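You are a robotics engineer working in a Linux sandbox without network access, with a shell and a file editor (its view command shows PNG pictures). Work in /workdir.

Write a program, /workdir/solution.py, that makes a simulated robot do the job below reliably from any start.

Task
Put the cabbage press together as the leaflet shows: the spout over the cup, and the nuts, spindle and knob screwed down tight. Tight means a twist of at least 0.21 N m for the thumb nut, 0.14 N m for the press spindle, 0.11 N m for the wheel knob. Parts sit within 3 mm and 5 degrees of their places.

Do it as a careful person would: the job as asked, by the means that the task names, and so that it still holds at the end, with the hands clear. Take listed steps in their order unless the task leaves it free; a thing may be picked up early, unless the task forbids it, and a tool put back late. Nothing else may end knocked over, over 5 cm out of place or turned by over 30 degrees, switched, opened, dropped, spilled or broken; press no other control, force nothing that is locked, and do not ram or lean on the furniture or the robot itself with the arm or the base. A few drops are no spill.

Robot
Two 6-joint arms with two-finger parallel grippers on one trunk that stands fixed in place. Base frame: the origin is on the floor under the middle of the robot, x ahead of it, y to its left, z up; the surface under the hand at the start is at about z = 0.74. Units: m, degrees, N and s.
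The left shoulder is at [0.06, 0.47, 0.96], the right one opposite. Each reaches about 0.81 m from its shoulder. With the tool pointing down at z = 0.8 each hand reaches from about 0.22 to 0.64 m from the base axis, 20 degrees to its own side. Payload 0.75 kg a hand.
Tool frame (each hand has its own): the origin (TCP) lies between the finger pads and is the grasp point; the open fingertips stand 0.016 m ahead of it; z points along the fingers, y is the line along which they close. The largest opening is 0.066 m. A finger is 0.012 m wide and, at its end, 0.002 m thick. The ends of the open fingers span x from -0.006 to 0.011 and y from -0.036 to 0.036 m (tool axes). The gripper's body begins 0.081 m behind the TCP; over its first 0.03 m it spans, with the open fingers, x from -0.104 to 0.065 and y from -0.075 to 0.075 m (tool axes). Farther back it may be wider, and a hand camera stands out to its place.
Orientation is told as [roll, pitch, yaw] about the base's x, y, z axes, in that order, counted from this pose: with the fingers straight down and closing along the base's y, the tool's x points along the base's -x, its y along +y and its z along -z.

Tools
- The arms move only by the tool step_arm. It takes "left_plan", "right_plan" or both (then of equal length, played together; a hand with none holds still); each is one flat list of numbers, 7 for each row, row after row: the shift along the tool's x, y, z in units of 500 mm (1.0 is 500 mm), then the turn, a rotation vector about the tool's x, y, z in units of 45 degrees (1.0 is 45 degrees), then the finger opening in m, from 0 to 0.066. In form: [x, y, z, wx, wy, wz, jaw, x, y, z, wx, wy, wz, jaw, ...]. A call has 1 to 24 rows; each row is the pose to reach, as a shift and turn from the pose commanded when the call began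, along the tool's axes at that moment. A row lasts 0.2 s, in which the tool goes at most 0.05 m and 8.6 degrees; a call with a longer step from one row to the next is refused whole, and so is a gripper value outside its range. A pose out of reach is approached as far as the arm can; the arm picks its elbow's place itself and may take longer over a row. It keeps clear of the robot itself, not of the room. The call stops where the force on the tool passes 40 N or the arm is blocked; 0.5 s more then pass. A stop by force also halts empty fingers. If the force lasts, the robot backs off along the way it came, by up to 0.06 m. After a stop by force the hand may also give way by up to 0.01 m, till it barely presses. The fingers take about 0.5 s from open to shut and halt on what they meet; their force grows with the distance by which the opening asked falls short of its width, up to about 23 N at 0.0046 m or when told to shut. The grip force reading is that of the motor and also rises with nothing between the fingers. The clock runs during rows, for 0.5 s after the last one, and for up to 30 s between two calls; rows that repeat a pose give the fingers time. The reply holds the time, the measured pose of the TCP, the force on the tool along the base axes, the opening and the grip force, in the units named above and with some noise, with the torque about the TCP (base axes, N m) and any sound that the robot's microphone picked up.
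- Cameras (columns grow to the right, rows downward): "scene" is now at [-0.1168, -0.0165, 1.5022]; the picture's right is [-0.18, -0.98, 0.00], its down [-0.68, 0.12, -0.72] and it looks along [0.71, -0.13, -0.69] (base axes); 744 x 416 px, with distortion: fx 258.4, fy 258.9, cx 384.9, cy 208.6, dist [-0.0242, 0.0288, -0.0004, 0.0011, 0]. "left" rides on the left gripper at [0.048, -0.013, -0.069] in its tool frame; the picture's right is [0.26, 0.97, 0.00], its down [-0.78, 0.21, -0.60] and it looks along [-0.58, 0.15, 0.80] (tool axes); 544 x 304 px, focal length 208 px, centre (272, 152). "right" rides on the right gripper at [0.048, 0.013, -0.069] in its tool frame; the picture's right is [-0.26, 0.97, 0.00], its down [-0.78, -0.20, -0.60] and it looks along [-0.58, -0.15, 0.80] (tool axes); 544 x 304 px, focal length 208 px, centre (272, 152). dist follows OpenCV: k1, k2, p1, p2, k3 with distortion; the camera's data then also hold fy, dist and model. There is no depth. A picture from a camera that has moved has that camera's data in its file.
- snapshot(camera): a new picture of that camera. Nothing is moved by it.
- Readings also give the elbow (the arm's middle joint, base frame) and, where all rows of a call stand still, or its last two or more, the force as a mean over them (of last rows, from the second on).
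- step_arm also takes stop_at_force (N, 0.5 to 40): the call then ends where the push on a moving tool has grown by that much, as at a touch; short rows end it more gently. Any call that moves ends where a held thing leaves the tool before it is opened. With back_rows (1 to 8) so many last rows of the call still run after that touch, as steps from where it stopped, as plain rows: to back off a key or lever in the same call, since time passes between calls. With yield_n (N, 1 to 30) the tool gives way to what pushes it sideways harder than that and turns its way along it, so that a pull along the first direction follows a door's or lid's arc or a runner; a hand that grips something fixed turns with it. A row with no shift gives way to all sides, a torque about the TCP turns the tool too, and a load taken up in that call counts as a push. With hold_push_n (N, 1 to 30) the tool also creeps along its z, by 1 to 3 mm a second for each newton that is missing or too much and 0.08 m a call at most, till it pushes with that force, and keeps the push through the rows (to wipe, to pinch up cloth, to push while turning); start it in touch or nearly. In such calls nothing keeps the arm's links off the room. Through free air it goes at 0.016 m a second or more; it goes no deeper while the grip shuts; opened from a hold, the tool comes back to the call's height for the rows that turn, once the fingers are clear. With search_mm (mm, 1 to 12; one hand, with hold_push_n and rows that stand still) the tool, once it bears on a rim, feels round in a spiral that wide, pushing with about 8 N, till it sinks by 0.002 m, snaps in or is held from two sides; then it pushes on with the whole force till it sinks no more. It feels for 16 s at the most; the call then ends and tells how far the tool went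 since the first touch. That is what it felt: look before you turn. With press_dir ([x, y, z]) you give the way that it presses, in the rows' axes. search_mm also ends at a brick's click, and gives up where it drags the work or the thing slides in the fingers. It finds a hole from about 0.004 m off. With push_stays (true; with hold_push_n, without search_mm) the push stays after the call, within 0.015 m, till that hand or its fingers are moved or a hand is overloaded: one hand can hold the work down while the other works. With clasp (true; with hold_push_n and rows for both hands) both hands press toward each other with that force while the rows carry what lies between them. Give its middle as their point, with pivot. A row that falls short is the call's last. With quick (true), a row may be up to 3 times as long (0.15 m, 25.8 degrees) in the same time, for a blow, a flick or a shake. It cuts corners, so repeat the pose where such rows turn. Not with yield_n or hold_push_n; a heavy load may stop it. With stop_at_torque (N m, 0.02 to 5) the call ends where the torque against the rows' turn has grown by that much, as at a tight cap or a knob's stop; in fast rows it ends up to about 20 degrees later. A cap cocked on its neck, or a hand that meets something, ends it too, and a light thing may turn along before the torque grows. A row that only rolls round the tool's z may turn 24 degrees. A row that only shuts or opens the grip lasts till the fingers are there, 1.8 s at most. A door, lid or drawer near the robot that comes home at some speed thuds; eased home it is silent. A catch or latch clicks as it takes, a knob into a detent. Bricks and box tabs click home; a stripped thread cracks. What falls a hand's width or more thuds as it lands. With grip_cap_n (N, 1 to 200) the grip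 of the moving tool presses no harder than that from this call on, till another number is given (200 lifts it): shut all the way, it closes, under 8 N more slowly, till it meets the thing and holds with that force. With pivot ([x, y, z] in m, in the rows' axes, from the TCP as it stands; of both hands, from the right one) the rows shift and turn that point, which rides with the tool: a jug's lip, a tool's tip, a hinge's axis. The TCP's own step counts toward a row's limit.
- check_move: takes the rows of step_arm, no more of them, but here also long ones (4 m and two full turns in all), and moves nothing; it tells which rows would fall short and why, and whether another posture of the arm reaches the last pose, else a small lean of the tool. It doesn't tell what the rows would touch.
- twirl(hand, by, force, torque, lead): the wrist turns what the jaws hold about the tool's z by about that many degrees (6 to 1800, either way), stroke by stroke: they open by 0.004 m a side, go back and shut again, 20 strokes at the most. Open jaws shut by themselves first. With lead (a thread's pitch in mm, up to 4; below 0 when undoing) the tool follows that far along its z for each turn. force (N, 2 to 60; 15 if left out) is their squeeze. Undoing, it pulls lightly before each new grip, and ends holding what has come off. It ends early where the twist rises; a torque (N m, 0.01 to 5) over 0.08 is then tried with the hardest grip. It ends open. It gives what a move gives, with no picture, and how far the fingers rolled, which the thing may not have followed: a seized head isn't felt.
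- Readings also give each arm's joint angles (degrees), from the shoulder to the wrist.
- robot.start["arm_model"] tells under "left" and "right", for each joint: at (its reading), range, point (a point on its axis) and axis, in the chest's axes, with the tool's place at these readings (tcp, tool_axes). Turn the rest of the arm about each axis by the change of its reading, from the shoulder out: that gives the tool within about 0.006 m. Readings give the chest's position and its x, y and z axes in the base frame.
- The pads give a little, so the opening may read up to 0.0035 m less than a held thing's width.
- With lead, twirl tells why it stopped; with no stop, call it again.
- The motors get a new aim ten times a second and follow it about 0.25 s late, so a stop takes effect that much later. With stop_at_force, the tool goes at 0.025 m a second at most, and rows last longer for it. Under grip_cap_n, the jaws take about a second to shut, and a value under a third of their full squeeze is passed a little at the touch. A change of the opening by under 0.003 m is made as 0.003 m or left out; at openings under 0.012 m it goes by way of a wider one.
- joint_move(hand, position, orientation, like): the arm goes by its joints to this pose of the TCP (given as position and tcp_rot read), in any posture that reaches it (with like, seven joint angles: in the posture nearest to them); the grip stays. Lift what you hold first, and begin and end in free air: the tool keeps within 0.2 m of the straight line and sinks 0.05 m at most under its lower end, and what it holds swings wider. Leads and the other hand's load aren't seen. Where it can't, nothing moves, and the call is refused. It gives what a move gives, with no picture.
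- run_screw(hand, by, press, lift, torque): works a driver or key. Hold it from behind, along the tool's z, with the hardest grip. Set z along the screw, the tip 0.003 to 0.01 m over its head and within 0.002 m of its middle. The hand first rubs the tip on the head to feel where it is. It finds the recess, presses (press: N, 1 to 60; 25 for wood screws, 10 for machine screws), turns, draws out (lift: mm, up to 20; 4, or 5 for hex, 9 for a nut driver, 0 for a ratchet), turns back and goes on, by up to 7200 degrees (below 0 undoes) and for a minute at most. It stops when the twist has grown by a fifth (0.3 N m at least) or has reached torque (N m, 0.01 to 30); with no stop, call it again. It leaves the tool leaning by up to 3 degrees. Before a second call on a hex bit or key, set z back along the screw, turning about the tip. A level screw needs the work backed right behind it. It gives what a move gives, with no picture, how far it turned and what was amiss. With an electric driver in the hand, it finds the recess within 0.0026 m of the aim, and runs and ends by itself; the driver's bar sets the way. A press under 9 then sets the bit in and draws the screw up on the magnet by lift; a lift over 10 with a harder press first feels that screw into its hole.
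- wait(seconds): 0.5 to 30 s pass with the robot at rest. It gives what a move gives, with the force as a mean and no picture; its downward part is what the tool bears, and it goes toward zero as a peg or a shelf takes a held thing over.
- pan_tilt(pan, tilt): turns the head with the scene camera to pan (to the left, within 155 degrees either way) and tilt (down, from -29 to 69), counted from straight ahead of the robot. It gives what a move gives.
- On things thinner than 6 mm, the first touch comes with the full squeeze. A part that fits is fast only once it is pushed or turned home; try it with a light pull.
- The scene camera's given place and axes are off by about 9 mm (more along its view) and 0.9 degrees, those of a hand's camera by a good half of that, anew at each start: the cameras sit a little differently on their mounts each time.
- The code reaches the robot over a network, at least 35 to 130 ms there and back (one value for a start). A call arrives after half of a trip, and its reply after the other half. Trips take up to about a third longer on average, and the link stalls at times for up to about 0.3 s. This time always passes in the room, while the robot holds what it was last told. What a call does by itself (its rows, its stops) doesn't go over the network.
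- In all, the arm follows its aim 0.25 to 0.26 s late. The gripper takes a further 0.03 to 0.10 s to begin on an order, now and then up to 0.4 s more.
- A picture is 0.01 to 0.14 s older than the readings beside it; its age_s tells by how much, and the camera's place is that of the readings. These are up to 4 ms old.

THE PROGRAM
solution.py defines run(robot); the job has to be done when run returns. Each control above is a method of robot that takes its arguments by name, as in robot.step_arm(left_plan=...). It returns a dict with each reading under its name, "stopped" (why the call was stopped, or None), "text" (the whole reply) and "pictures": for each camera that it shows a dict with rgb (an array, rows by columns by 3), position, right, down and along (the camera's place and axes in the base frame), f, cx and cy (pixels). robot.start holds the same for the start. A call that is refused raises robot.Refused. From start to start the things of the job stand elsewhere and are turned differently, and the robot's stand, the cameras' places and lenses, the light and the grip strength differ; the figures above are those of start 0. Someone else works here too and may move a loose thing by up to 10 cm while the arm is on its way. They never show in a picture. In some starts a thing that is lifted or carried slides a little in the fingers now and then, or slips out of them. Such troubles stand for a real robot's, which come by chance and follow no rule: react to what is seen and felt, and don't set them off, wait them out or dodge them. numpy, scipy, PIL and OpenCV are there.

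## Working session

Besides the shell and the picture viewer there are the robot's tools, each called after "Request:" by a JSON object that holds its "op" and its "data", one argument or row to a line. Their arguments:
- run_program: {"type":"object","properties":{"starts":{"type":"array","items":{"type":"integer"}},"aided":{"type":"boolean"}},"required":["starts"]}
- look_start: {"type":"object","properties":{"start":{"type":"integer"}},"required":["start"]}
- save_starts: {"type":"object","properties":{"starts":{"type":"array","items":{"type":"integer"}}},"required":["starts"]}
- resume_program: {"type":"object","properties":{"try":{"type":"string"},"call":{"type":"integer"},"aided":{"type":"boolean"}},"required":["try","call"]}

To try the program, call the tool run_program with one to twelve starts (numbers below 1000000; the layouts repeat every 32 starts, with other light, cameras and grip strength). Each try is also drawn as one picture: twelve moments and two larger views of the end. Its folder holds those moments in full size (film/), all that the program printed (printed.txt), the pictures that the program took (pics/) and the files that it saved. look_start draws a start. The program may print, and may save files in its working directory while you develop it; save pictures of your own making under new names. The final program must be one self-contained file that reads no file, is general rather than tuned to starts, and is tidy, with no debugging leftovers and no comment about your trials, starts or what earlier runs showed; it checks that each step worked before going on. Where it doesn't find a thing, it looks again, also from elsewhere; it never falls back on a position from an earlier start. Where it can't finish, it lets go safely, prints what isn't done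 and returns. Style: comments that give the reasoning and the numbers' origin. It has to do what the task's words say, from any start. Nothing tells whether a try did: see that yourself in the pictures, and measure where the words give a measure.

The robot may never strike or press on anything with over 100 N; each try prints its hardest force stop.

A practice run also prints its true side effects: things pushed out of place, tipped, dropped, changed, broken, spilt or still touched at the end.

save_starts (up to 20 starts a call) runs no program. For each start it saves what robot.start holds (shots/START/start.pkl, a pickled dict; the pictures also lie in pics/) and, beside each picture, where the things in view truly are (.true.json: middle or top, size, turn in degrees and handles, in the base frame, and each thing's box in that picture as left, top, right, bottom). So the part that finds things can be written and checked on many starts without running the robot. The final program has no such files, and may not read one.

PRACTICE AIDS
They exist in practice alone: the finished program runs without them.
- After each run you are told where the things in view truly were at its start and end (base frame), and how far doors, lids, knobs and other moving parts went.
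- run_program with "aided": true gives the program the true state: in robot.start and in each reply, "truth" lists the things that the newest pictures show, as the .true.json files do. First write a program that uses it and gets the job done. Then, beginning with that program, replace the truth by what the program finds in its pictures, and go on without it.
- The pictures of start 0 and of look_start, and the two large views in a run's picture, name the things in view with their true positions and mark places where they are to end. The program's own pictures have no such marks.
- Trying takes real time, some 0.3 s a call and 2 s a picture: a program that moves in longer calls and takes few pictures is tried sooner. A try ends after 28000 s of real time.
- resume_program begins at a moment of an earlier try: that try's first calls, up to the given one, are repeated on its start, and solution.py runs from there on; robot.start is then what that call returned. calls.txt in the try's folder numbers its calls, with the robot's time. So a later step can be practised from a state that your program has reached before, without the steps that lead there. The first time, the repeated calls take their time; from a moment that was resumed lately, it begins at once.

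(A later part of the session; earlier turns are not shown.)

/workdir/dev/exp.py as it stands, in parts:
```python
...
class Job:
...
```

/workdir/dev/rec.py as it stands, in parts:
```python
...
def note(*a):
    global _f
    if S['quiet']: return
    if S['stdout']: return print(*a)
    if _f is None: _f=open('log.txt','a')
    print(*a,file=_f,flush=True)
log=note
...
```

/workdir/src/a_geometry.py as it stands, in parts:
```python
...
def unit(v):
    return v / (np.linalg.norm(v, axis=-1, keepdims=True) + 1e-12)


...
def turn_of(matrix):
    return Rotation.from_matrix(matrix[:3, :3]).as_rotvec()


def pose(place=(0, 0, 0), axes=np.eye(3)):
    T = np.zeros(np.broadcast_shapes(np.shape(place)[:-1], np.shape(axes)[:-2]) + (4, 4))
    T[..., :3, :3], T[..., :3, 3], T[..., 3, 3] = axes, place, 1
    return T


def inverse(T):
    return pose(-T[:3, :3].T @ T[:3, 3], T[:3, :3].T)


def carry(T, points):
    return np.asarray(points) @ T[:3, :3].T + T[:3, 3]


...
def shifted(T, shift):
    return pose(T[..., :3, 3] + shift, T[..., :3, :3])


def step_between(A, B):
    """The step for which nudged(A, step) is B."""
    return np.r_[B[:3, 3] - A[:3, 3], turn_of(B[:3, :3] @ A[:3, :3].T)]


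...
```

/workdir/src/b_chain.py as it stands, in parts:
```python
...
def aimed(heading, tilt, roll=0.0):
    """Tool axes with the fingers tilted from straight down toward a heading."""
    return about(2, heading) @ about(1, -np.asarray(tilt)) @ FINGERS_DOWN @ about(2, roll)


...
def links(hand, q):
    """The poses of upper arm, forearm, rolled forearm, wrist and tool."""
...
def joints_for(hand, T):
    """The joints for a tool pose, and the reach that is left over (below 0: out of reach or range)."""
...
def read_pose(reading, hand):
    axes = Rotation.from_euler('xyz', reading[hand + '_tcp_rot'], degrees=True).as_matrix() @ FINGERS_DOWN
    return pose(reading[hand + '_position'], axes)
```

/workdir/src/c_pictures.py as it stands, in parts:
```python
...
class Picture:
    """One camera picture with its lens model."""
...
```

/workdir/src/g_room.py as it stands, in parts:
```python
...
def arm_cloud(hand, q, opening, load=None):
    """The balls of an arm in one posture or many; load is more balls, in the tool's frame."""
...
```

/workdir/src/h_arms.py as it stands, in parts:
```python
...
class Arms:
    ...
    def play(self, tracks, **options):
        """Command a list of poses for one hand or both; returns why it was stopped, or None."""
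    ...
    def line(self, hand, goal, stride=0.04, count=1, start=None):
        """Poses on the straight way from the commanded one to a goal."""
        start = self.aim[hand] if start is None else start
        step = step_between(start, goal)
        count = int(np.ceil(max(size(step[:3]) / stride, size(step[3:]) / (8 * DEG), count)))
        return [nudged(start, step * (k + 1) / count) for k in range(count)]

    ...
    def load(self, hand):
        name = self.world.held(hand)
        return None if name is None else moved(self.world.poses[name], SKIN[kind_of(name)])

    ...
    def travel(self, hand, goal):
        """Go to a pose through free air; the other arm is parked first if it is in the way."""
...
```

View /workdir/v/a.png

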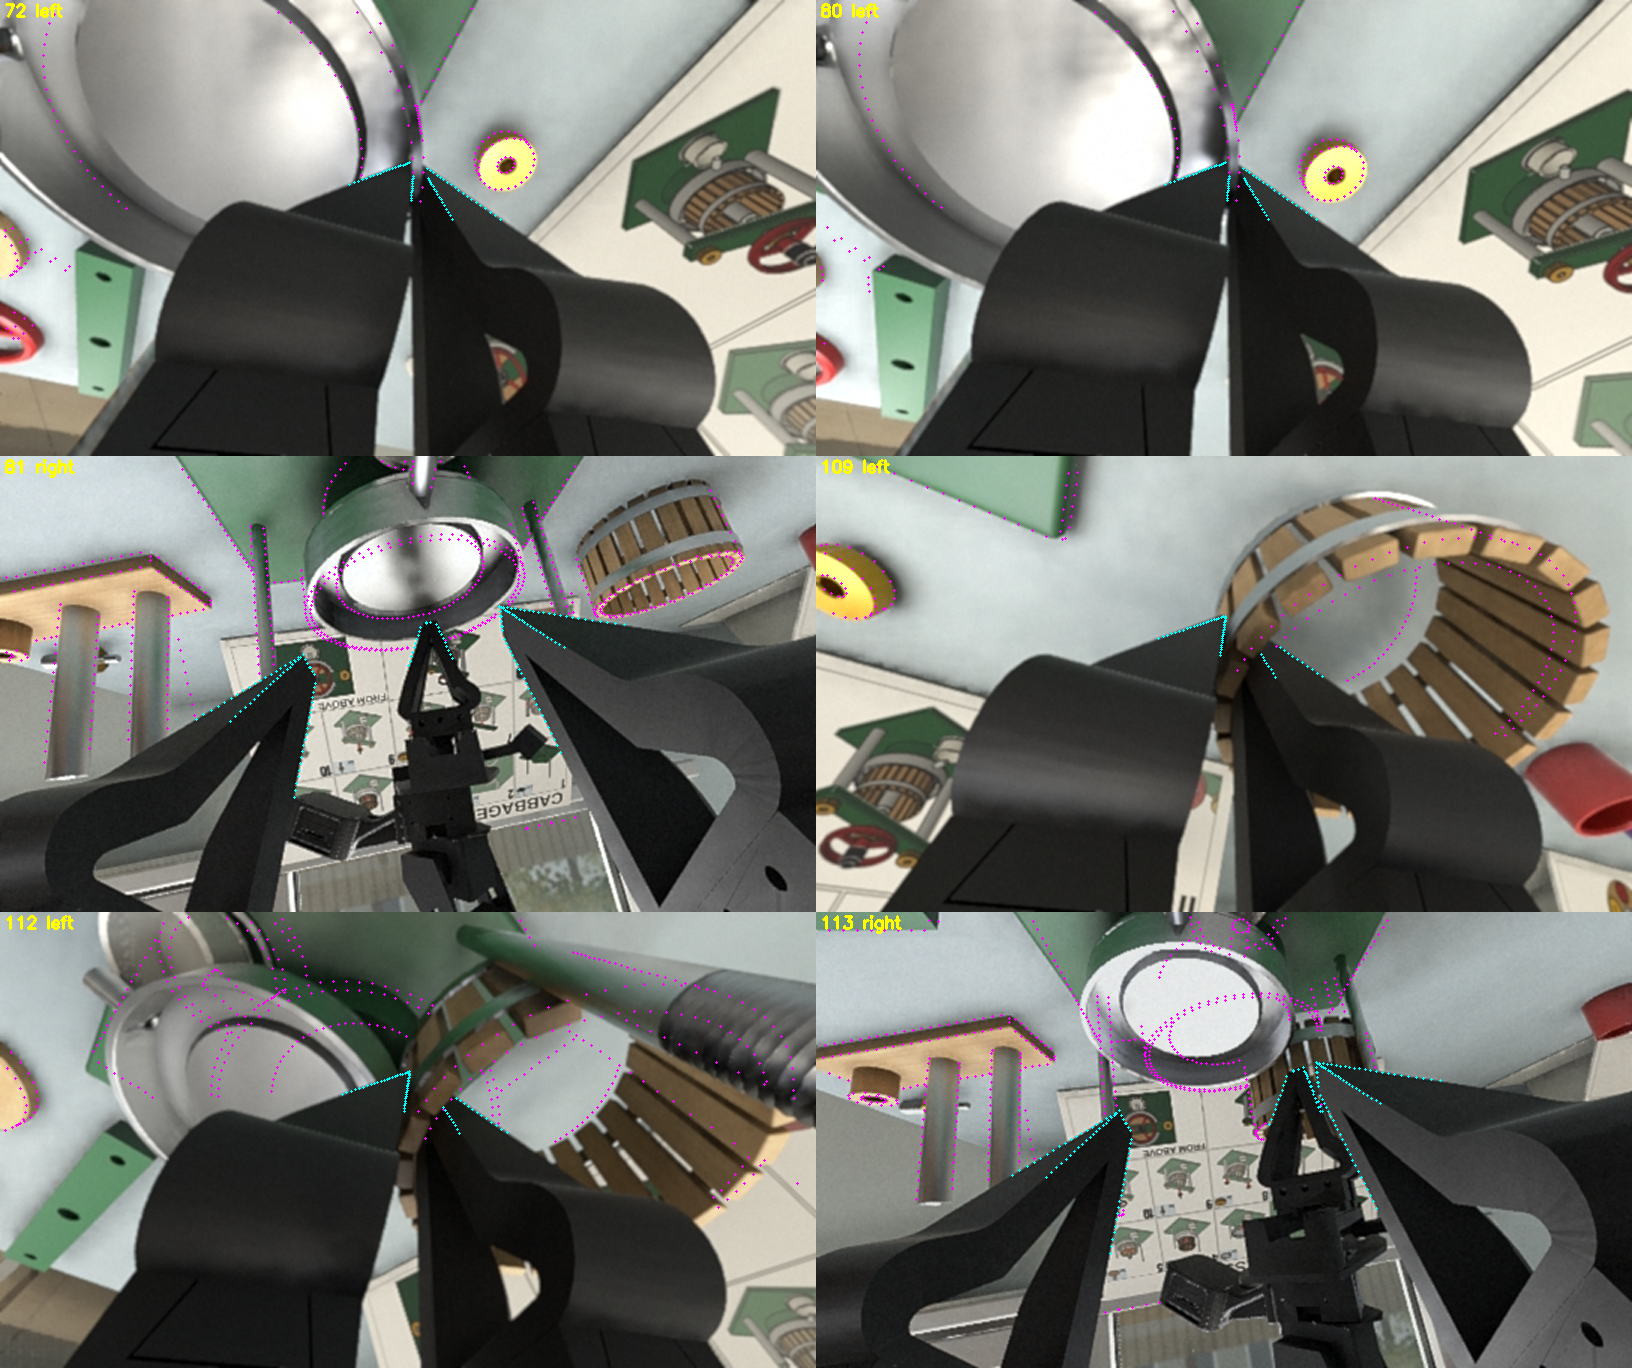

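```bash
cd /workdir; cat > solution.py <<'E'
import sys; sys.path.insert(0,'/workdir/dev')
from exp import *
def run(robot):
    j=Job(robot); w,a=j.world,j.arms; rng=np.random.default_rng(1); out=[]
    for h in HANDS:
        a.play({h:a.line(h,shifted(a.aim[h],max(1.06-a.aim[h][2,3],0)*EZ))}); a.play({h:a.line(h,PARK[h])})
    for k,(hd,ti,ro,jaw) in enumerate([(50,0,0,.066),(50,45,0,.066),(60,80,0,.02),(50,45,90,.02),(50,80,90,.066),(40,30,-60,.02),(50,60,160,.02)]):
        TR=pose((0.38,-0.02,1.0),aimed(hd*DEG,ti*DEG,ro*DEG)); a.jaw['right']=jaw; a.travel('right',TR); n=0
        while n<36:
            R=aimed(rng.uniform(-100,0)*DEG,rng.uniform(0,80)*DEG,rng.uniform(-160,160)*DEG)
            end=(TR@pose((rng.normal()*.03,rng.normal()*.03,-rng.uniform(0,.2))))[:3,3]+R[:,2]*rng.choice([0,0,.08,.16])
            d=unit(np.array([rng.normal()*.6,1,rng.normal()*.5+.2]))
            Ts=[pose(end+d*s,R) for s in np.linspace(.25,.0,24)]
            if min(joints_for('left',T)[1] for T in Ts)<0.005: continue
            n+=1; jl=rng.choice([.066,.02]); rows=[]
            for T in Ts:
                Sx=inverse(a.aim['left'])@T; rows+=[*Sx[:3,3]/.5,*turn_of(Sx)/(45*DEG),float(jl)]
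            r=robot.check_move(left_plan=rows); out.append((a.aim['right'],jaw,Ts,jl,r['text']))
            if n<3: note(r)
    pickle.dump(out,open('out.pkl','wb'))
E
```

```text
(no output)
```

Request:
{"op": "run_program", "data": {
  "starts": [7],
  "aided": true
}}

```text
start 7: the program ran to its end; ended at 83 s after 265 calls; force stops 0; side effects: none; picture: runs/016_start7/film.png
truly, at the start (base frame, m): juice cup middle [0.356, 0.288, 0.753], turned 63.0 degrees; juice pan middle [0.335, 0.474, 0.755], turned -17.0 degrees; slatted press basket middle [0.497, 0.325, 0.771], turned 174.0 degrees; press plunger middle [0.276, -0.071, 0.772], turned -90.0 degrees; column sleeve middle [0.506, -0.073, 0.812], turned -83.0 degrees; column sleeve middle [0.513, -0.128, 0.812], turned -83.0 degrees; cross beam middle [0.367, -0.142, 0.748], turned -93.0 degrees; hand wheel middle [0.269, -0.186, 0.747], turned -107.0 degrees; thumb nut middle [0.559, 0.132, 0.747], turned 41.0 degrees; thumb nut middle [0.244, 0.024, 0.747], turned -93.0 degrees; press spindle middle [0.593, -0.195, 0.753], turned 23.0 degrees; wheel knob middle [0.266, 0.339, 0.751], turned 47.0 degrees; press base middle [0.419, 0.11, 0.823], turned -90.0 degrees; peg board middle [0.514, -0.133, 0.758], turned -83.0 degrees; press leaflet middle [0.706, 0.134, 0.873], turned -91.0 degrees; red dip pot middle [0.52, 0.57, 0.762], turned -90.0 degrees
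truly, at the end (base frame, m): juice cup middle [0.356, 0.288, 0.753], turned 63.0 degrees; juice pan middle [0.335, 0.474, 0.755], turned -17.0 degrees; slatted press basket middle [0.497, 0.325, 0.771], turned 174.0 degrees; press plunger middle [0.276, -0.071, 0.772], turned -90.0 degrees; column sleeve middle [0.506, -0.073, 0.812], turned -83.0 degrees; column sleeve middle [0.513, -0.128, 0.812], turned -83.0 degrees; cross beam middle [0.367, -0.142, 0.748], turned -93.0 degrees; hand wheel middle [0.269, -0.186, 0.747], turned -107.0 degrees; thumb nut middle [0.559, 0.132, 0.747], turned 41.0 degrees; thumb nut middle [0.244, 0.024, 0.747], turned -93.0 degrees; wheel knob middle [0.266, 0.339, 0.751], turned 47.0 degrees; press base middle [0.419, 0.11, 0.823], turned -90.0 degrees; peg board middle [0.514, -0.133, 0.758], turned -83.0 degrees; press leaflet middle [0.706, 0.134, 0.873], turned -91.0 degrees; purple pot lid middle [0.347, 0.655, 0.755], turned -90.0 degrees; red dip pot middle [0.52, 0.57, 0.762], turned -90.0 degrees
```

```bash
cd /workdir; cut -c1-900 runs/016_start7/log.txt | head -12
```

```text
      #1 t=1.0  L n=2 p=[ 373.5  257.2 1051.5] F=[0.5, 0.4, -5.0] w=65.9/0.1   
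      #2 t=2.7  L n=5 p=[ 290.6  397.8 1059.2] F=[5.4, -2.7, 2.0] w=65.9/0.0   
      #3 t=3.7  R n=2 p=[ 342.6  -75.7 1061.4] F=[-10.1, -11.0, -6.1] w=65.9/0.1   
      #4 t=6.2  R n=9 p=[ 290.5 -398.7 1059.2] F=[5.6, 2.6, 2.8] w=65.9/0.0   
travel right [ 0.38 -0.02  1.  ] spare 20.0 rows 14
      #5 t=9.5  R n=13 p=[ 380.2  -21.4 1002. ] F=[-10.6, -14.9, -5.9] w=65.9/0.1   
{'stopped': None, 'text': 'left hand would fall short: row 13, 14, 15, 16, 17, 18, 19, 20, 21, 22, 23, 24 (row 13: the arm would meet the other arm; short by 0.012 m and 0.0 degrees; no clear posture reaches the last pose from here; it does with the tool turned by [-14.0, 3.0, -3.0] degrees about the base axes)', 'left hand would fall short': 'row 13, 14, 15, 16, 17, 18, 19, 20, 21, 22, 23, 24 (row 13: the arm would meet the other arm; short by 0.012 m and 0.0 degrees; no clear posture reaches the last pose from here; it does with the tool turned by [-14.0, 3.0, -3.0] degrees about the base axes)', 'truth': [{'name': 'juice cup', 'centre': [0.356, 0.288, 0.753], 'size': [0.047, 0.047, 0.026], 'yaw': 63.0, 'tilt': 0, 'foot_top_z': [0.74, 0.766]}, {'name': 'juice pan', 'centre': [0.335, 0.474, 0.755], 'size': [0.12, 0.139, 0.03], 'yaw': -17.0, 'tilt': 0, 'foot_top_z': [0.74, 0.77]}, {'name
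{'stopped': None, 'text': 'left hand would fall short: row 8, 9, 10, 11, 12, 13, 14, 15, 16, 17, 18, 19, 20, 21, 22, 23, 24 (row 8: the arm would meet the other arm; short by 0.014 m and 0.0 degrees; no clear posture reaches the last pose from here; it does with the tool turned by [-10.0, -28.0, -3.0] degrees about the base axes)', 'left hand would fall short': 'row 8, 9, 10, 11, 12, 13, 14, 15, 16, 17, 18, 19, 20, 21, 22, 23, 24 (row 8: the arm would meet the other arm; short by 0.014 m and 0.0 degrees; no clear posture reaches the last pose from here; it does with the tool turned by [-10.0, -28.0, -3.0] degrees about the base axes)', 'truth': [{'name': 'juice cup', 'centre': [0.356, 0.288, 0.753], 'size': [0.047, 0.047, 0.026], 'yaw': 63.0, 'tilt': 0, 'foot_top_z': [0.74, 0.766]}, {'name': 'juice pan', 'centre': [0.335, 0.474, 0.755], 'size': [0.12, 0.139, 0.03], 'yaw': -17.0, 'tilt': 
travel right [ 0.38 -0.02  1.  ] spare 20.0 rows 8
      #6 t=17.5  R n=7 p=[382.7 -20.3 995.3] F=[6.9, 8.5, 0.6] w=65.9/0.1   
{'stopped': None, 'text': 'left hand would fall short: row 1, 2, 3, 4, 5, 6, 7, 8, 9, 10, 11, 12, 13, 14, 15, 16, 17, 18, 19, 20, 21, 22, 23, 24 (row 1: joint 6 at its end (1 is at the shoulder); short by 0.073 m and 49.0 degrees; no clear posture reaches the last pose from here; it does with the tool turned by [-2.0, -15.0, 1.0] degrees about the base axes)', 'left hand would fall short': 'row 1, 2, 3, 4, 5, 6, 7, 8, 9, 10, 11, 12, 13, 14, 15, 16, 17, 18, 19, 20, 21, 22, 23, 24 (row 1: joint 6 at its end (1 is at the shoulder); short by 0.073 m and 49.0 degrees; no clear posture reaches the last pose from here; it does with the tool turned by [-2.0, -15.0, 1.0] degrees about the base axes)', 'truth': [{'name': 'juice cup', 'centre': [0.356, 0.288, 0.753], 'size':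 [0.047, 0.047, 0.026], 'yaw': 63.0, 'tilt': 0, 'foot_top_z': [0.74, 0.766]}, {'name': 'juice pan', 'centre': [0.335, 0.474, 0
{'stopped': None, 'text': 'every row is in reach', 'every row is in reach': '', 'truth': [{'name': 'juice cup', 'centre': [0.356, 0.288, 0.753], 'size': [0.047, 0.047, 0.026], 'yaw': 63.0, 'tilt': 0, 'foot_top_z': [0.74, 0.766]}, {'name': 'juice pan', 'centre': [0.335, 0.474, 0.755], 'size': [0.12, 0.139, 0.03], 'yaw': -17.0, 'tilt': 0, 'foot_top_z': [0.74, 0.77]}, {'name': 'slatted press basket', 'centre': [0.497, 0.325, 0.771], 'size': [0.099, 0.099, 0.062], 'yaw': 174.0, 'tilt': 0, 'foot_top_z': [0.74, 0.802]}, {'name': 'press plunger', 'centre': [0.276, -0.071, 0.772], 'size': [0.084, 0.084, 0.065], 'yaw': -90.0, 'tilt': 0, 'foot_top_z': [0.74, 0.805]}, {'name': 'column sleeve', 'centre': [0.506, -0.073, 0.812], 'size': [0.02, 0.02, 0.121], 'yaw': -83.0, 'tilt': 0, 'foot_top_z': [0.752, 0.873]}, {'name': 'column sleeve', 'centre': [0.513, -0.128, 0.812], 'size': [0.02, 0.02, 0.121], 
```

```bash
cd /workdir; export OMP_NUM_THREADS=1 OPENBLAS_NUM_THREADS=1; cat > dev/guard.py <<'E'
import sys,re; sys.path[:0]=['/workdir/dev','/workdir/src']
from rec import *
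from i_eyes import *
from scipy.optimize import least_squares
out=pickle.load(open('/workdir/runs/016_start7/out.pkl','rb')); D=[]; free=[]
for TR,jr,Ts,jl,t in out:
    m=re.search(r'\(row (\d+): ([^;]*); short by ([\d.]+) m',t)
    if not m: free.append((TR,jr,Ts[-1],jl)); continue
    k=int(m[1])-1
    if k>0 and 'other arm' in m[2]: D.append((TR,jr,shifted(Ts[k],float(m[3])*unit(Ts[0][:3,3]-Ts[1][:3,3])),jl))
print(len(D),len(free))
def gap(A,B): return (np.linalg.norm(A[:,None,:3]-B[None,:,:3],axis=-1)-A[:,None,3]-B[None,:,3])
def mine(TR,jr,TL,jl): return gap(arm_cloud('right',joints_for('right',TR)[0],jr),arm_cloud('left',joints_for('left',TL)[0],jl)).min()
g=np.array([mine(*d) for d in D]); print('boundary gaps',np.percentile(g*1000,[0,5,25,50,75,95,100]).round()); print('free',np.sort([mine(*d)*1000 for d in free]).round())
def axis(h,T):
    L=links(h,joints_for(h,T)[0]); s=np.linspace(0,1,41)[:,None]
    return np.vstack([T[:3,3]+(L[3][:3,3]-T[:3,3])*s,(L[3][:3,3]+(L[1][:3,3]-L[3][:3,3])*s)[1::4]])
for d,gg in list(zip(D,g))[:60]:
    A,B=arm_cloud('right',joints_for('right',d[0])[0],d[1]),arm_cloud('left',joints_for('left',d[2])[0],d[3]); G=gap(A,B); i,k=np.unravel_index(G.argmin(),G.shape)
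    print(round(gg*1000),(carry(inverse(d[0]),A[i,:3])*1000).round(),(carry(inverse(d[2]),B[k,:3])*1000).round())
E
python dev/guard.py
```

```text
149 81
boundary gaps [-38. -31. -26. -19. -13.  -4.  13.]
free [-36. -31. -31. -30. -30. -29. -28. -27. -27. -26. -25. -25. -25. -25. -24. -24. -24. -24. -23. -23. -23. -23. -23. -23. -22. -22. -22. -22. -21. -21. -21. -21. -21. -21. -21. -21. -21. -20. -20.
 -20. -19. -19. -18. -18. -17. -16. -16. -16. -15. -15. -15. -15. -14. -13. -13. -13. -12. -12. -12. -12. -10.  -7.  -6.  -4.  -3.   0.   1.   1.   1.   5.   5.   6.   8.  11.  12.  12.  12.  13.
  16.  33.  33.]
-30 [ -91.   11. -137.] [ -64.   11. -137.]
-23 [ -91.  -11. -137.] [ -64.  -11. -137.]
-26 [ -64.   11. -137.] [-65.  11. -94.]
-32 [ -64.  -11. -137.] [-65. -11. -94.]
-30 [-91. -11. -94.] [-64.  11. -94.]
-26 [  11.   15. -119.] [ 9. 39. -5.]
-21 [ -64.   11. -137.] [ -2. -47. -40.]
-13 [ -38.   11. -137.] [ 4. 34. 15.]
-23 [ -64.   11. -137.] [ -2. -22. -25.]
10 [   0.   -0. -200.] [-4. 12. 11.]
-10 [ -11.   15. -148.] [-5. 34. 15.]
-14 [-64.  11. -94.] [ -4. -13.   7.]
-9 [   0.   -0. -200.] [-64.  11. -94.]
-13 [ 13.  63. -90.] [ 10.  19. -14.]
-12 [ -38.   11. -137.] [ -3. -37.   2.]
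-23 [-17.  49. -58.] [ -38.   11. -137.]
-12 [-38.  11. -94.] [ -0. -34.  14.]
-20 [-13.  38. -90.] [-17.  26. -58.]
-13 [   0.   -0. -200.] [ 9. 14.  2.]
-21 [-64.  11. -94.] [ -8. -45. -25.]
9 [ -38.   11. -137.] [ -5. -11.  15.]
-12 [ 1. 39. -5.] [ -65.  -11. -137.]
-28 [-91. -11. -94.] [-13. -63. -90.]
2 [   0.   -0. -160.] [ 9. 11. 15.]
-9 [  48.   -4. -185.] [-91.  11. -94.]
-5 [ -91.   11. -137.] [ 9. 13.  7.]
-18 [ 13.  63. -90.] [-17. -26. -58.]
-24 [ 13.  63. -90.] [ -11.  -15. -119.]
-23 [ -91.  -11. -137.] [ 1. 16. -5.]
-8 [-13.  63. -90.] [   0.    0. -160.]
-26 [-64.  11. -94.] [ 13.  38. -90.]
-18 [-91.  11. -94.] [-91.  11. -94.]
-20 [-4. 35. 11.] [ -11.  -15. -119.]
-18 [-13.  63. -90.] [ 17.  24. -40.]
-11 [ -11.   15. -119.] [  4. -34.  14.]
-16 [ -11.   15. -119.] [  9. -35.  11.]
-25 [-64. -11. -94.] [-13. -63. -90.]
-28 [ 13.  63. -90.] [-38.  11. -94.]
-15 [ -64.  -11. -137.] [  4. -11.  14.]
-25 [ -64.   11. -137.] [ 13. -63. -90.]
-20 [-91.  11. -94.] [-13.  38. -90.]
-2 [-5. 34. 15.] [  11.  -15. -119.]
-23 [ -38.   11. -137.] [-91.  11. -94.]
-16 [ 11.  45. -25.] [-13.  38. -90.]
-23 [-38.  11. -94.] [ 54. -17. -87.]
-18 [-64.  11. -94.] [ 13.  63. -90.]
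-24 [ -5.  42. -14.] [  11.  -15. -119.]
-24 [ -3.  49. -58.] [ -64.   11. -137.]
0 [ -11.   15. -148.] [  4. -34.  14.]
-25 [ 13.  63. -90.] [-65.  11. -94.]
-26 [-64.  11. -94.] [  11.  -15. -119.]
-9 [-13.  63. -90.] [-3. 14.  2.]
-26 [-13.  38. -90.] [ -65.  -11. -137.]
-27 [ -38.   11. -137.] [ 13. -63. -90.]
-27 [-38.  11. -94.] [-13. -63. -90.]
-32 [ -11.   15. -148.] [-91. -11. -94.]
-21 [ -38.   11. -137.] [  9. -39.  -5.]
-28 [-13. -13. -90.] [-91. -11. -94.]
-5 [-5. 11. 15.] [   0.    0. -200.]
-23 [  5. -22. -25.] [ 13. -38. -90.]
```

```bash
cd /workdir; export OMP_NUM_THREADS=1 OPENBLAS_NUM_THREADS=1; cat > dev/lag.py <<'E'
import sys,re,glob; sys.path[:0]=['/workdir/dev','/workdir/src']
from rec import *
from i_eyes import *
def rows(run):
    f=open(glob.glob(f'/workdir/runs/{run}*/lag.pkl')[0],'rb'); prev=None
    while 1:
        try: n,hs,q,held,sp,F,aim=pickle.load(f)
        except EOFError: break
        c={h:joints_for(h,aim[h])[0] for h in HANDS}
        if prev:
            for h in hs: yield n,h,q[h],c[h],q[h]-prev[0][h],c[h]-prev[1][h],held[h],sp,F[h]
        prev=q,c
if __name__=='__main__':
  np.set_printoptions(precision=2,floatmode='fixed',sign=' ')
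  for n,h,q,c,dq,dc,held,sp,F in rows(sys.argv[1]):
    if int(sys.argv[2])<=n<=int(sys.argv[3]): print(n,h[0],'dc',dc/DEG,'dq',dq/DEG,'lead',(c-q)/DEG,held or '')
E
python dev/lag.py 015 60 108
```

```text
61 l dc [-0.56  3.41  1.58  0.67 -4.50 -0.40] dq [-0.27  3.32  1.78  0.08 -4.94  0.02] lead [ 0.04  0.18  0.40  1.86 -0.11 -1.06] 
62 l dc [ 0.58 -0.00 -0.00  0.00 -0.12 -0.00] dq [ 0.12  0.00  0.17 -0.15 -0.46  0.34] lead [ 0.50  0.17  0.23  2.01  0.23 -1.40] 
63 l dc [ 0.38 -0.00  0.00  0.00 -0.37 -0.00] dq [ 0.30  0.08 -0.03  0.13 -0.17 -0.21] lead [ 0.58  0.09  0.27  1.88  0.03 -1.18] 
65 l dc [-0.98  3.86 -0.61  0.57 -3.19 -0.49] dq [-0.50  3.50  0.01  0.82 -3.07 -0.50] lead [ 0.11  0.45 -0.35  1.63 -0.10 -1.18] 
67 l dc [ 0.00  0.00  0.00  0.00  0.00  0.00] dq [-0.01 -0.00 -0.08 -0.07 -0.02  0.15] lead [ 0.11  0.46 -0.27  1.70 -0.08 -1.33] 
68 l dc [ 0.00 -7.41 -0.78 -0.22  8.19  0.26] dq [-0.06 -6.01 -0.36 -0.09  7.64 -0.03] lead [ 0.17 -0.94 -0.70  1.57  0.48 -1.04] pan
70 l dc [-52.54  41.80 -81.33   0.26  40.26  21.52] dq [-52.17  40.97 -82.72   2.00  41.21  20.27] lead [-0.20 -0.11  0.69 -0.17 -0.48  0.22] pan
71 r dc [-10.07  11.34 -22.65   6.56   5.79 -13.47] dq [ -9.76  10.88 -21.59   6.25   5.41 -12.48] lead [-0.12  0.38 -0.72  0.59  0.15 -0.60] 
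74 l dc [-0.31  1.17  0.33  0.46 -0.71 -0.54] dq [-0.05  0.71  0.10  0.35 -0.56 -0.08] lead [-0.50  0.42  0.63  0.16 -0.46 -0.30] pan
75 l dc [-0.26  0.12  0.23  0.01 -0.16 -0.10] dq [-0.03  0.08  0.04  0.02 -0.27  0.05] lead [-0.73  0.47  0.82  0.15 -0.35 -0.46] pan
76 l dc [-0.25  0.00  0.00  0.00  0.80  0.00] dq [-0.18 -0.04  0.28  0.37  0.27 -0.44] lead [-0.80  0.51  0.54 -0.22  0.18 -0.01] pan
77 l dc [-0.20  0.00  0.00  0.00 -0.49  0.00] dq [-0.00  0.33 -0.30  0.02  0.34 -0.09] lead [-1.00  0.18  0.84 -0.23 -0.65  0.08] pan
78 l dc [-0.20  0.00  0.00  0.00 -0.38  0.00] dq [-0.02  0.00  0.02 -0.06 -0.11 -0.02] lead [-1.17  0.17  0.81 -0.17 -0.91  0.10] pan
79 l dc [-0.14  0.00  0.00  0.00 -0.29  0.00] dq [-0.34  0.20  0.07  0.24 -0.82  0.06] lead [-0.97 -0.03  0.75 -0.41 -0.39  0.04] pan
82 l dc [ 1.46 -0.73  0.13 -0.57  0.91  0.50] dq [ 0.31  0.02  0.06 -0.70  0.18  0.15] lead [ 0.17 -0.78  0.81 -0.28  0.34  0.38] pan
83 l dc [-0.00 -0.48  0.07  0.56  0.24  0.18] dq [ 0.04  0.03 -0.04 -0.02  0.15  0.05] lead [ 0.13 -1.29  0.92  0.29  0.43  0.52] pan
84 l dc [-0.04 -0.51  0.11  0.14  0.09  0.13] dq [-0.01 -0.08  0.10  0.06  0.06 -0.02] lead [ 0.10 -1.72  0.93  0.38  0.46  0.67] pan
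85 l dc [-0.03 -0.43  0.01  0.08  0.03  0.16] dq [-0.01 -0.25  0.04 -0.01  0.22  0.01] lead [ 0.08 -1.90  0.90  0.46  0.28  0.82] pan
86 l dc [ 0.04  0.00 -0.00  0.00 -0.69  0.00] dq [-0.03  0.01 -0.10  0.09 -0.01  0.36] lead [ 0.15 -1.92  1.00  0.37 -0.40  0.46] pan
87 l dc [ 0.00  0.00 -0.00  0.00 -0.27  0.00] dq [ 0.00 -0.42  0.76  0.21 -0.76  0.11] lead [ 0.15 -1.50  0.24  0.16  0.09  0.35] pan
88 l dc [ 0.00  0.97  0.04 -0.20 -0.88 -0.38] dq [-0.01 -0.02  0.02  0.04 -0.28 -0.03] lead [ 0.16 -0.51  0.26 -0.08 -0.51  0.01] pan
89 l dc [ 0.02  1.26  0.08 -0.24 -0.93 -0.34] dq [ 0.05  0.56 -0.01 -0.19 -0.64 -0.07] lead [ 0.13  0.19  0.34 -0.13 -0.81 -0.26] pan
90 l dc [-0.03  0.98  0.14 -0.05 -0.63 -0.27] dq [ 0.05 -0.01  0.14 -0.10 -0.42 -0.05] lead [ 0.04  1.19  0.35 -0.07 -1.02 -0.48] pan
93 l dc [ 0.00  0.00  0.00  0.00  0.00  0.00] dq [ 0.01  1.11 -0.38 -0.04 -0.28 -0.23] lead [ 0.03  0.08  0.73 -0.03 -0.74 -0.26] pan
94 l dc [-0.05 -2.76 -2.52 -0.03  5.28  0.07] dq [-0.03 -1.05 -1.71  0.01  4.72 -0.09] lead [ 0.02 -1.62 -0.09 -0.07 -0.18 -0.09] 
97 l dc [ 15.08 -16.52  33.14  -1.20 -17.67 -70.33] dq [ 14.88 -16.92  32.64  -1.52 -17.81 -69.87] lead [ 0.22 -1.22  0.41  0.25 -0.04 -0.55] 
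99 l dc [ 0.20  2.13  1.13  0.34 -2.53 -0.65] dq [ 0.03  0.54  1.06  0.27 -2.39 -0.95] lead [ 0.38  0.37  0.49  0.32 -0.19 -0.25] 
100 l dc [ 0.18  0.00  0.00  0.00  0.38 -0.00] dq [ 0.30  0.21  0.15  0.05  0.50 -0.00] lead [ 0.26  0.16  0.34  0.27 -0.30 -0.25] 
101 l dc [-0.56 -0.59 -0.07 -0.01 -0.59  0.77] dq [ 0.02  0.01  0.04  0.00 -0.80  0.37] lead [-0.32 -0.45  0.23  0.26 -0.10  0.15] 
103 l dc [-0.17  2.59  0.56  0.08 -2.50 -0.48] dq [-0.26  1.81  0.41  0.01 -2.63 -0.02] lead [-0.23  0.33  0.38  0.33  0.03 -0.31] 
104 l dc [ 0.50  0.00  0.00  0.00  0.46 -0.00] dq [-0.05  0.27 -0.03  0.02  0.85 -0.02] lead [ 0.32  0.07  0.41  0.31 -0.36 -0.29] 
105 l dc [ 0.17 -0.00  0.00  0.00 -0.61 -0.00] dq [ 0.00 -0.07  0.12  0.20 -0.66 -0.15] lead [ 0.49  0.14  0.29  0.11 -0.30 -0.14] 
107 l dc [ 0.00  0.00  0.00  0.00  0.00  0.00] dq [ 0.17  0.05 -0.05 -0.03 -0.14  0.08] lead [ 0.32  0.09  0.34  0.14 -0.16 -0.22] 
108 l dc [ 0.00 -4.05 -1.28 -0.03  5.33  0.05] dq [ 0.07 -2.62 -0.52 -0.17  5.17  0.09] lead [ 0.25 -1.34 -0.42  0.29 -0.00 -0.25] basket
```

```bash
cd /workdir; export OMP_NUM_THREADS=1 OPENBLAS_NUM_THREADS=1; python - <<'E'
import sys,pickle; sys.path[:0]=['/workdir/dev','/workdir/src']
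from rec import *
from i_eyes import *
L=pickle.load(open('runs/006_start7/log.pkl','rb')); k=0
for what,r,c in L:
    if 'right_position' in r and k<12: k+=1; print(what[0],r['right_position'],r['right_tcp_rot'],r['right_joint angles'],r['chest position'] if 'chest position' in r else '')
print()
k=0
for what,r,c in L:
    if 'left_position' in r:
        last=r
    elif what[0]=='snap' and what[1]=='left' and k<14:
        k+=1; T=read_pose(last,'left'); P=Picture(r['pictures']['left']).told; M=inverse(T)@P
        if k==1: M0=M
        ja=np.array(last['left_joint angles'])[[0,1,3,4,5,6]]; q=joints_for('left',T)[0]/DEG
        print((step_between(M0,M)/([MM]*3+[DEG]*3)).round(2),(np.abs(ja)-np.abs(q)).round(2),ja)
print(r['pictures'][what[1]] .keys() if 'pictures' in r else '', {k:v for k,v in [x for x in L if x[0][0]=='snap'][3][1]['pictures']['left'].items() if k!='rgb'})
E
```

```text
move [0.3442, -0.0744, 1.0014] [-1.2, 0.6, 0.4] [54.4, 27.6, 0.0, 61.8, -0.2, 92.0, 53.9] [-0.0, -0.0001, 0.9598]
move [0.3003, -0.3985, 1.0482] [0.6, 0.0, -0.3] [16.1, -20.5, 0.0, 113.2, 0.6, 87.2, 16.3] [-0.0, -0.0001, 0.9598]
p [0.2998, -0.3991, 1.048] [0.9, 0.1, -0.2] [15.8, -20.7, 0.0, 113.3, 0.9, 87.2, 15.9] [-0.0, -0.0001, 0.9598]
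move [0.2995, -0.3993, 1.0477] [0.9, 0.1, -0.2] [15.7, -20.7, 0.0, 113.4, 0.9, 87.2, 15.9] [-0.0, -0.0001, 0.9598]
move [0.2994, -0.3994, 1.0476] [0.9, 0.1, -0.2] [15.7, -20.7, 0.0, 113.5, 0.9, 87.2, 15.9] [-0.0, -0.0001, 0.9598]
move [0.2993, -0.3994, 1.0475] [0.9, 0.2, -0.2] [15.7, -20.7, 0.0, 113.5, 0.9, 87.2, 15.8] [-0.0, -0.0001, 0.9598]
move [0.299, -0.3995, 1.0475] [0.9, 0.2, -0.2] [15.7, -20.7, 0.0, 113.5, 0.9, 87.2, 15.8] [-0.0, -0.0001, 0.9598]
move [0.299, -0.3995, 1.0474] [0.9, 0.2, -0.2] [15.7, -20.8, 0.0, 113.5, 0.9, 87.2, 15.8] [-0.0, -0.0001, 0.9598]
move [0.2989, -0.3996, 1.0473] [0.9, 0.2, -0.2] [15.7, -20.8, 0.0, 113.6, 0.9, 87.2, 15.8] [-0.0, -0.0001, 0.9598]
move [0.2988, -0.3997, 1.0473] [0.9, 0.2, -0.3] [15.7, -20.8, 0.0, 113.6, 0.9, 87.2, 15.8] [-0.0, -0.0001, 0.9598]
move [0.2987, -0.3997, 1.0472] [0.9, 0.2, -0.3] [15.6, -20.8, 0.0, 113.6, 0.9, 87.2, 15.8] [-0.0, -0.0001, 0.9598]
move [0.2986, -0.3998, 1.0472] [0.9, 0.2, -0.3] [15.6, -20.8, 0.0, 113.6, 1.0, 87.2, 15.8] [-0.0, -0.0001, 0.9598]

[0. 0. 0. 0. 0. 0.] [ 0.   -0.03  0.02 -0.08 -0.   -0.16] [18.6 21.5 77.1 -3.4 42.3  5.9]
[ 0.25 -0.04  0.04 -0.07  0.04 -0.02] [-0.03 -0.01  0.01  0.    0.08 -0.07] [ 31.7  32.9  58.4 -13.6  51.4  21.3]
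[ 0.02 -0.07  0.25 -0.    0.03 -0.06] [ 0.   -0.05  0.05 -0.1   0.01 -0.06] [20.  22.7 92.1 -7.  26.7 10.5]
[ 0.18 -0.11  0.56 -0.03  0.08 -0.04] [ 0.05  0.06 -0.08 -0.08  0.15 -0.17] [ 33.3  31.2  76.8 -20.1  35.8  30.5]
[ 0.21 -0.03 -0.16 -0.02 -0.02 -0.03] [-0.01 -0.04  0.07 -0.09 -0.03 -0.11] [ 21.   26.1 101.9 -16.2  13.9  20.8]
[-0.1   0.01  0.09 -0.05  0.01 -0.04] [-0.03 -0.05  0.02 -0.16  0.1  -0.13] [ 32.5  31.7  90.3 -30.3  22.7  41.9]
[ 0.16 -0.08  0.17 -0.04  0.04 -0.08] [-0.01 -0.05  0.05 -0.1   0.07 -0.1 ] [ 40.9  41.2  72.8 -31.   33.5  46.8]
[-0.72 -0.06 -0.16 -0.06  0.03  0.03] [ 0.05  0.02 -0.08  0.05  0.06 -0.08] [18.6 34.6 73.4  0.5 82.1  0.1]
[ 0.14 -0.2   0.   -0.07  0.01 -0.07] [ 0.05 -0.02  0.01 -0.1   0.11  0.46] [ 18.6   3.  136.8  -0.2   5.6   0.7]
[-0.09  0.04 -0.61 -0.12  0.22  0.09] [-0.01  0.05 -0.06 -0.06  0.1   0.01] [ 31.6   7.7 131.3   0.1  50.2  -0.6]
[ 0.04  0.26 -0.01 -0.12  0.07 -0.08] [  0.08   0.01  -0.05 -20.78   0.12 -20.8 ] [ 31.8 -15.2 167.3   5.7   0.5  -6.2]
[-0.51 -0.38 -0.45 -0.09  0.03  0.03] [ 0.03 -0.01 -0.02 -0.    0.04 -0.09] [  3.3  12.2 116.6  -2.7  68.    5.6]
[-0.06 -0.09 -0.09 -0.08  0.06  0.01] [ 0.02 -0.   -0.06 -0.12  0.08 -0.09] [ 10.3 -26.8 165.3 -33.5  16.4  40.6]
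[ 0.01  0.34 -0.72 -0.05  0.03  0.03] [ 0.02  0.03  0.02  0.02  0.05 -0.06] [31.3 30.7 99.2 -0.3 67.8  0.5]Traceback (most recent call last):
  File "<stdin>", line 17, in <module>
KeyError: 'right'
```

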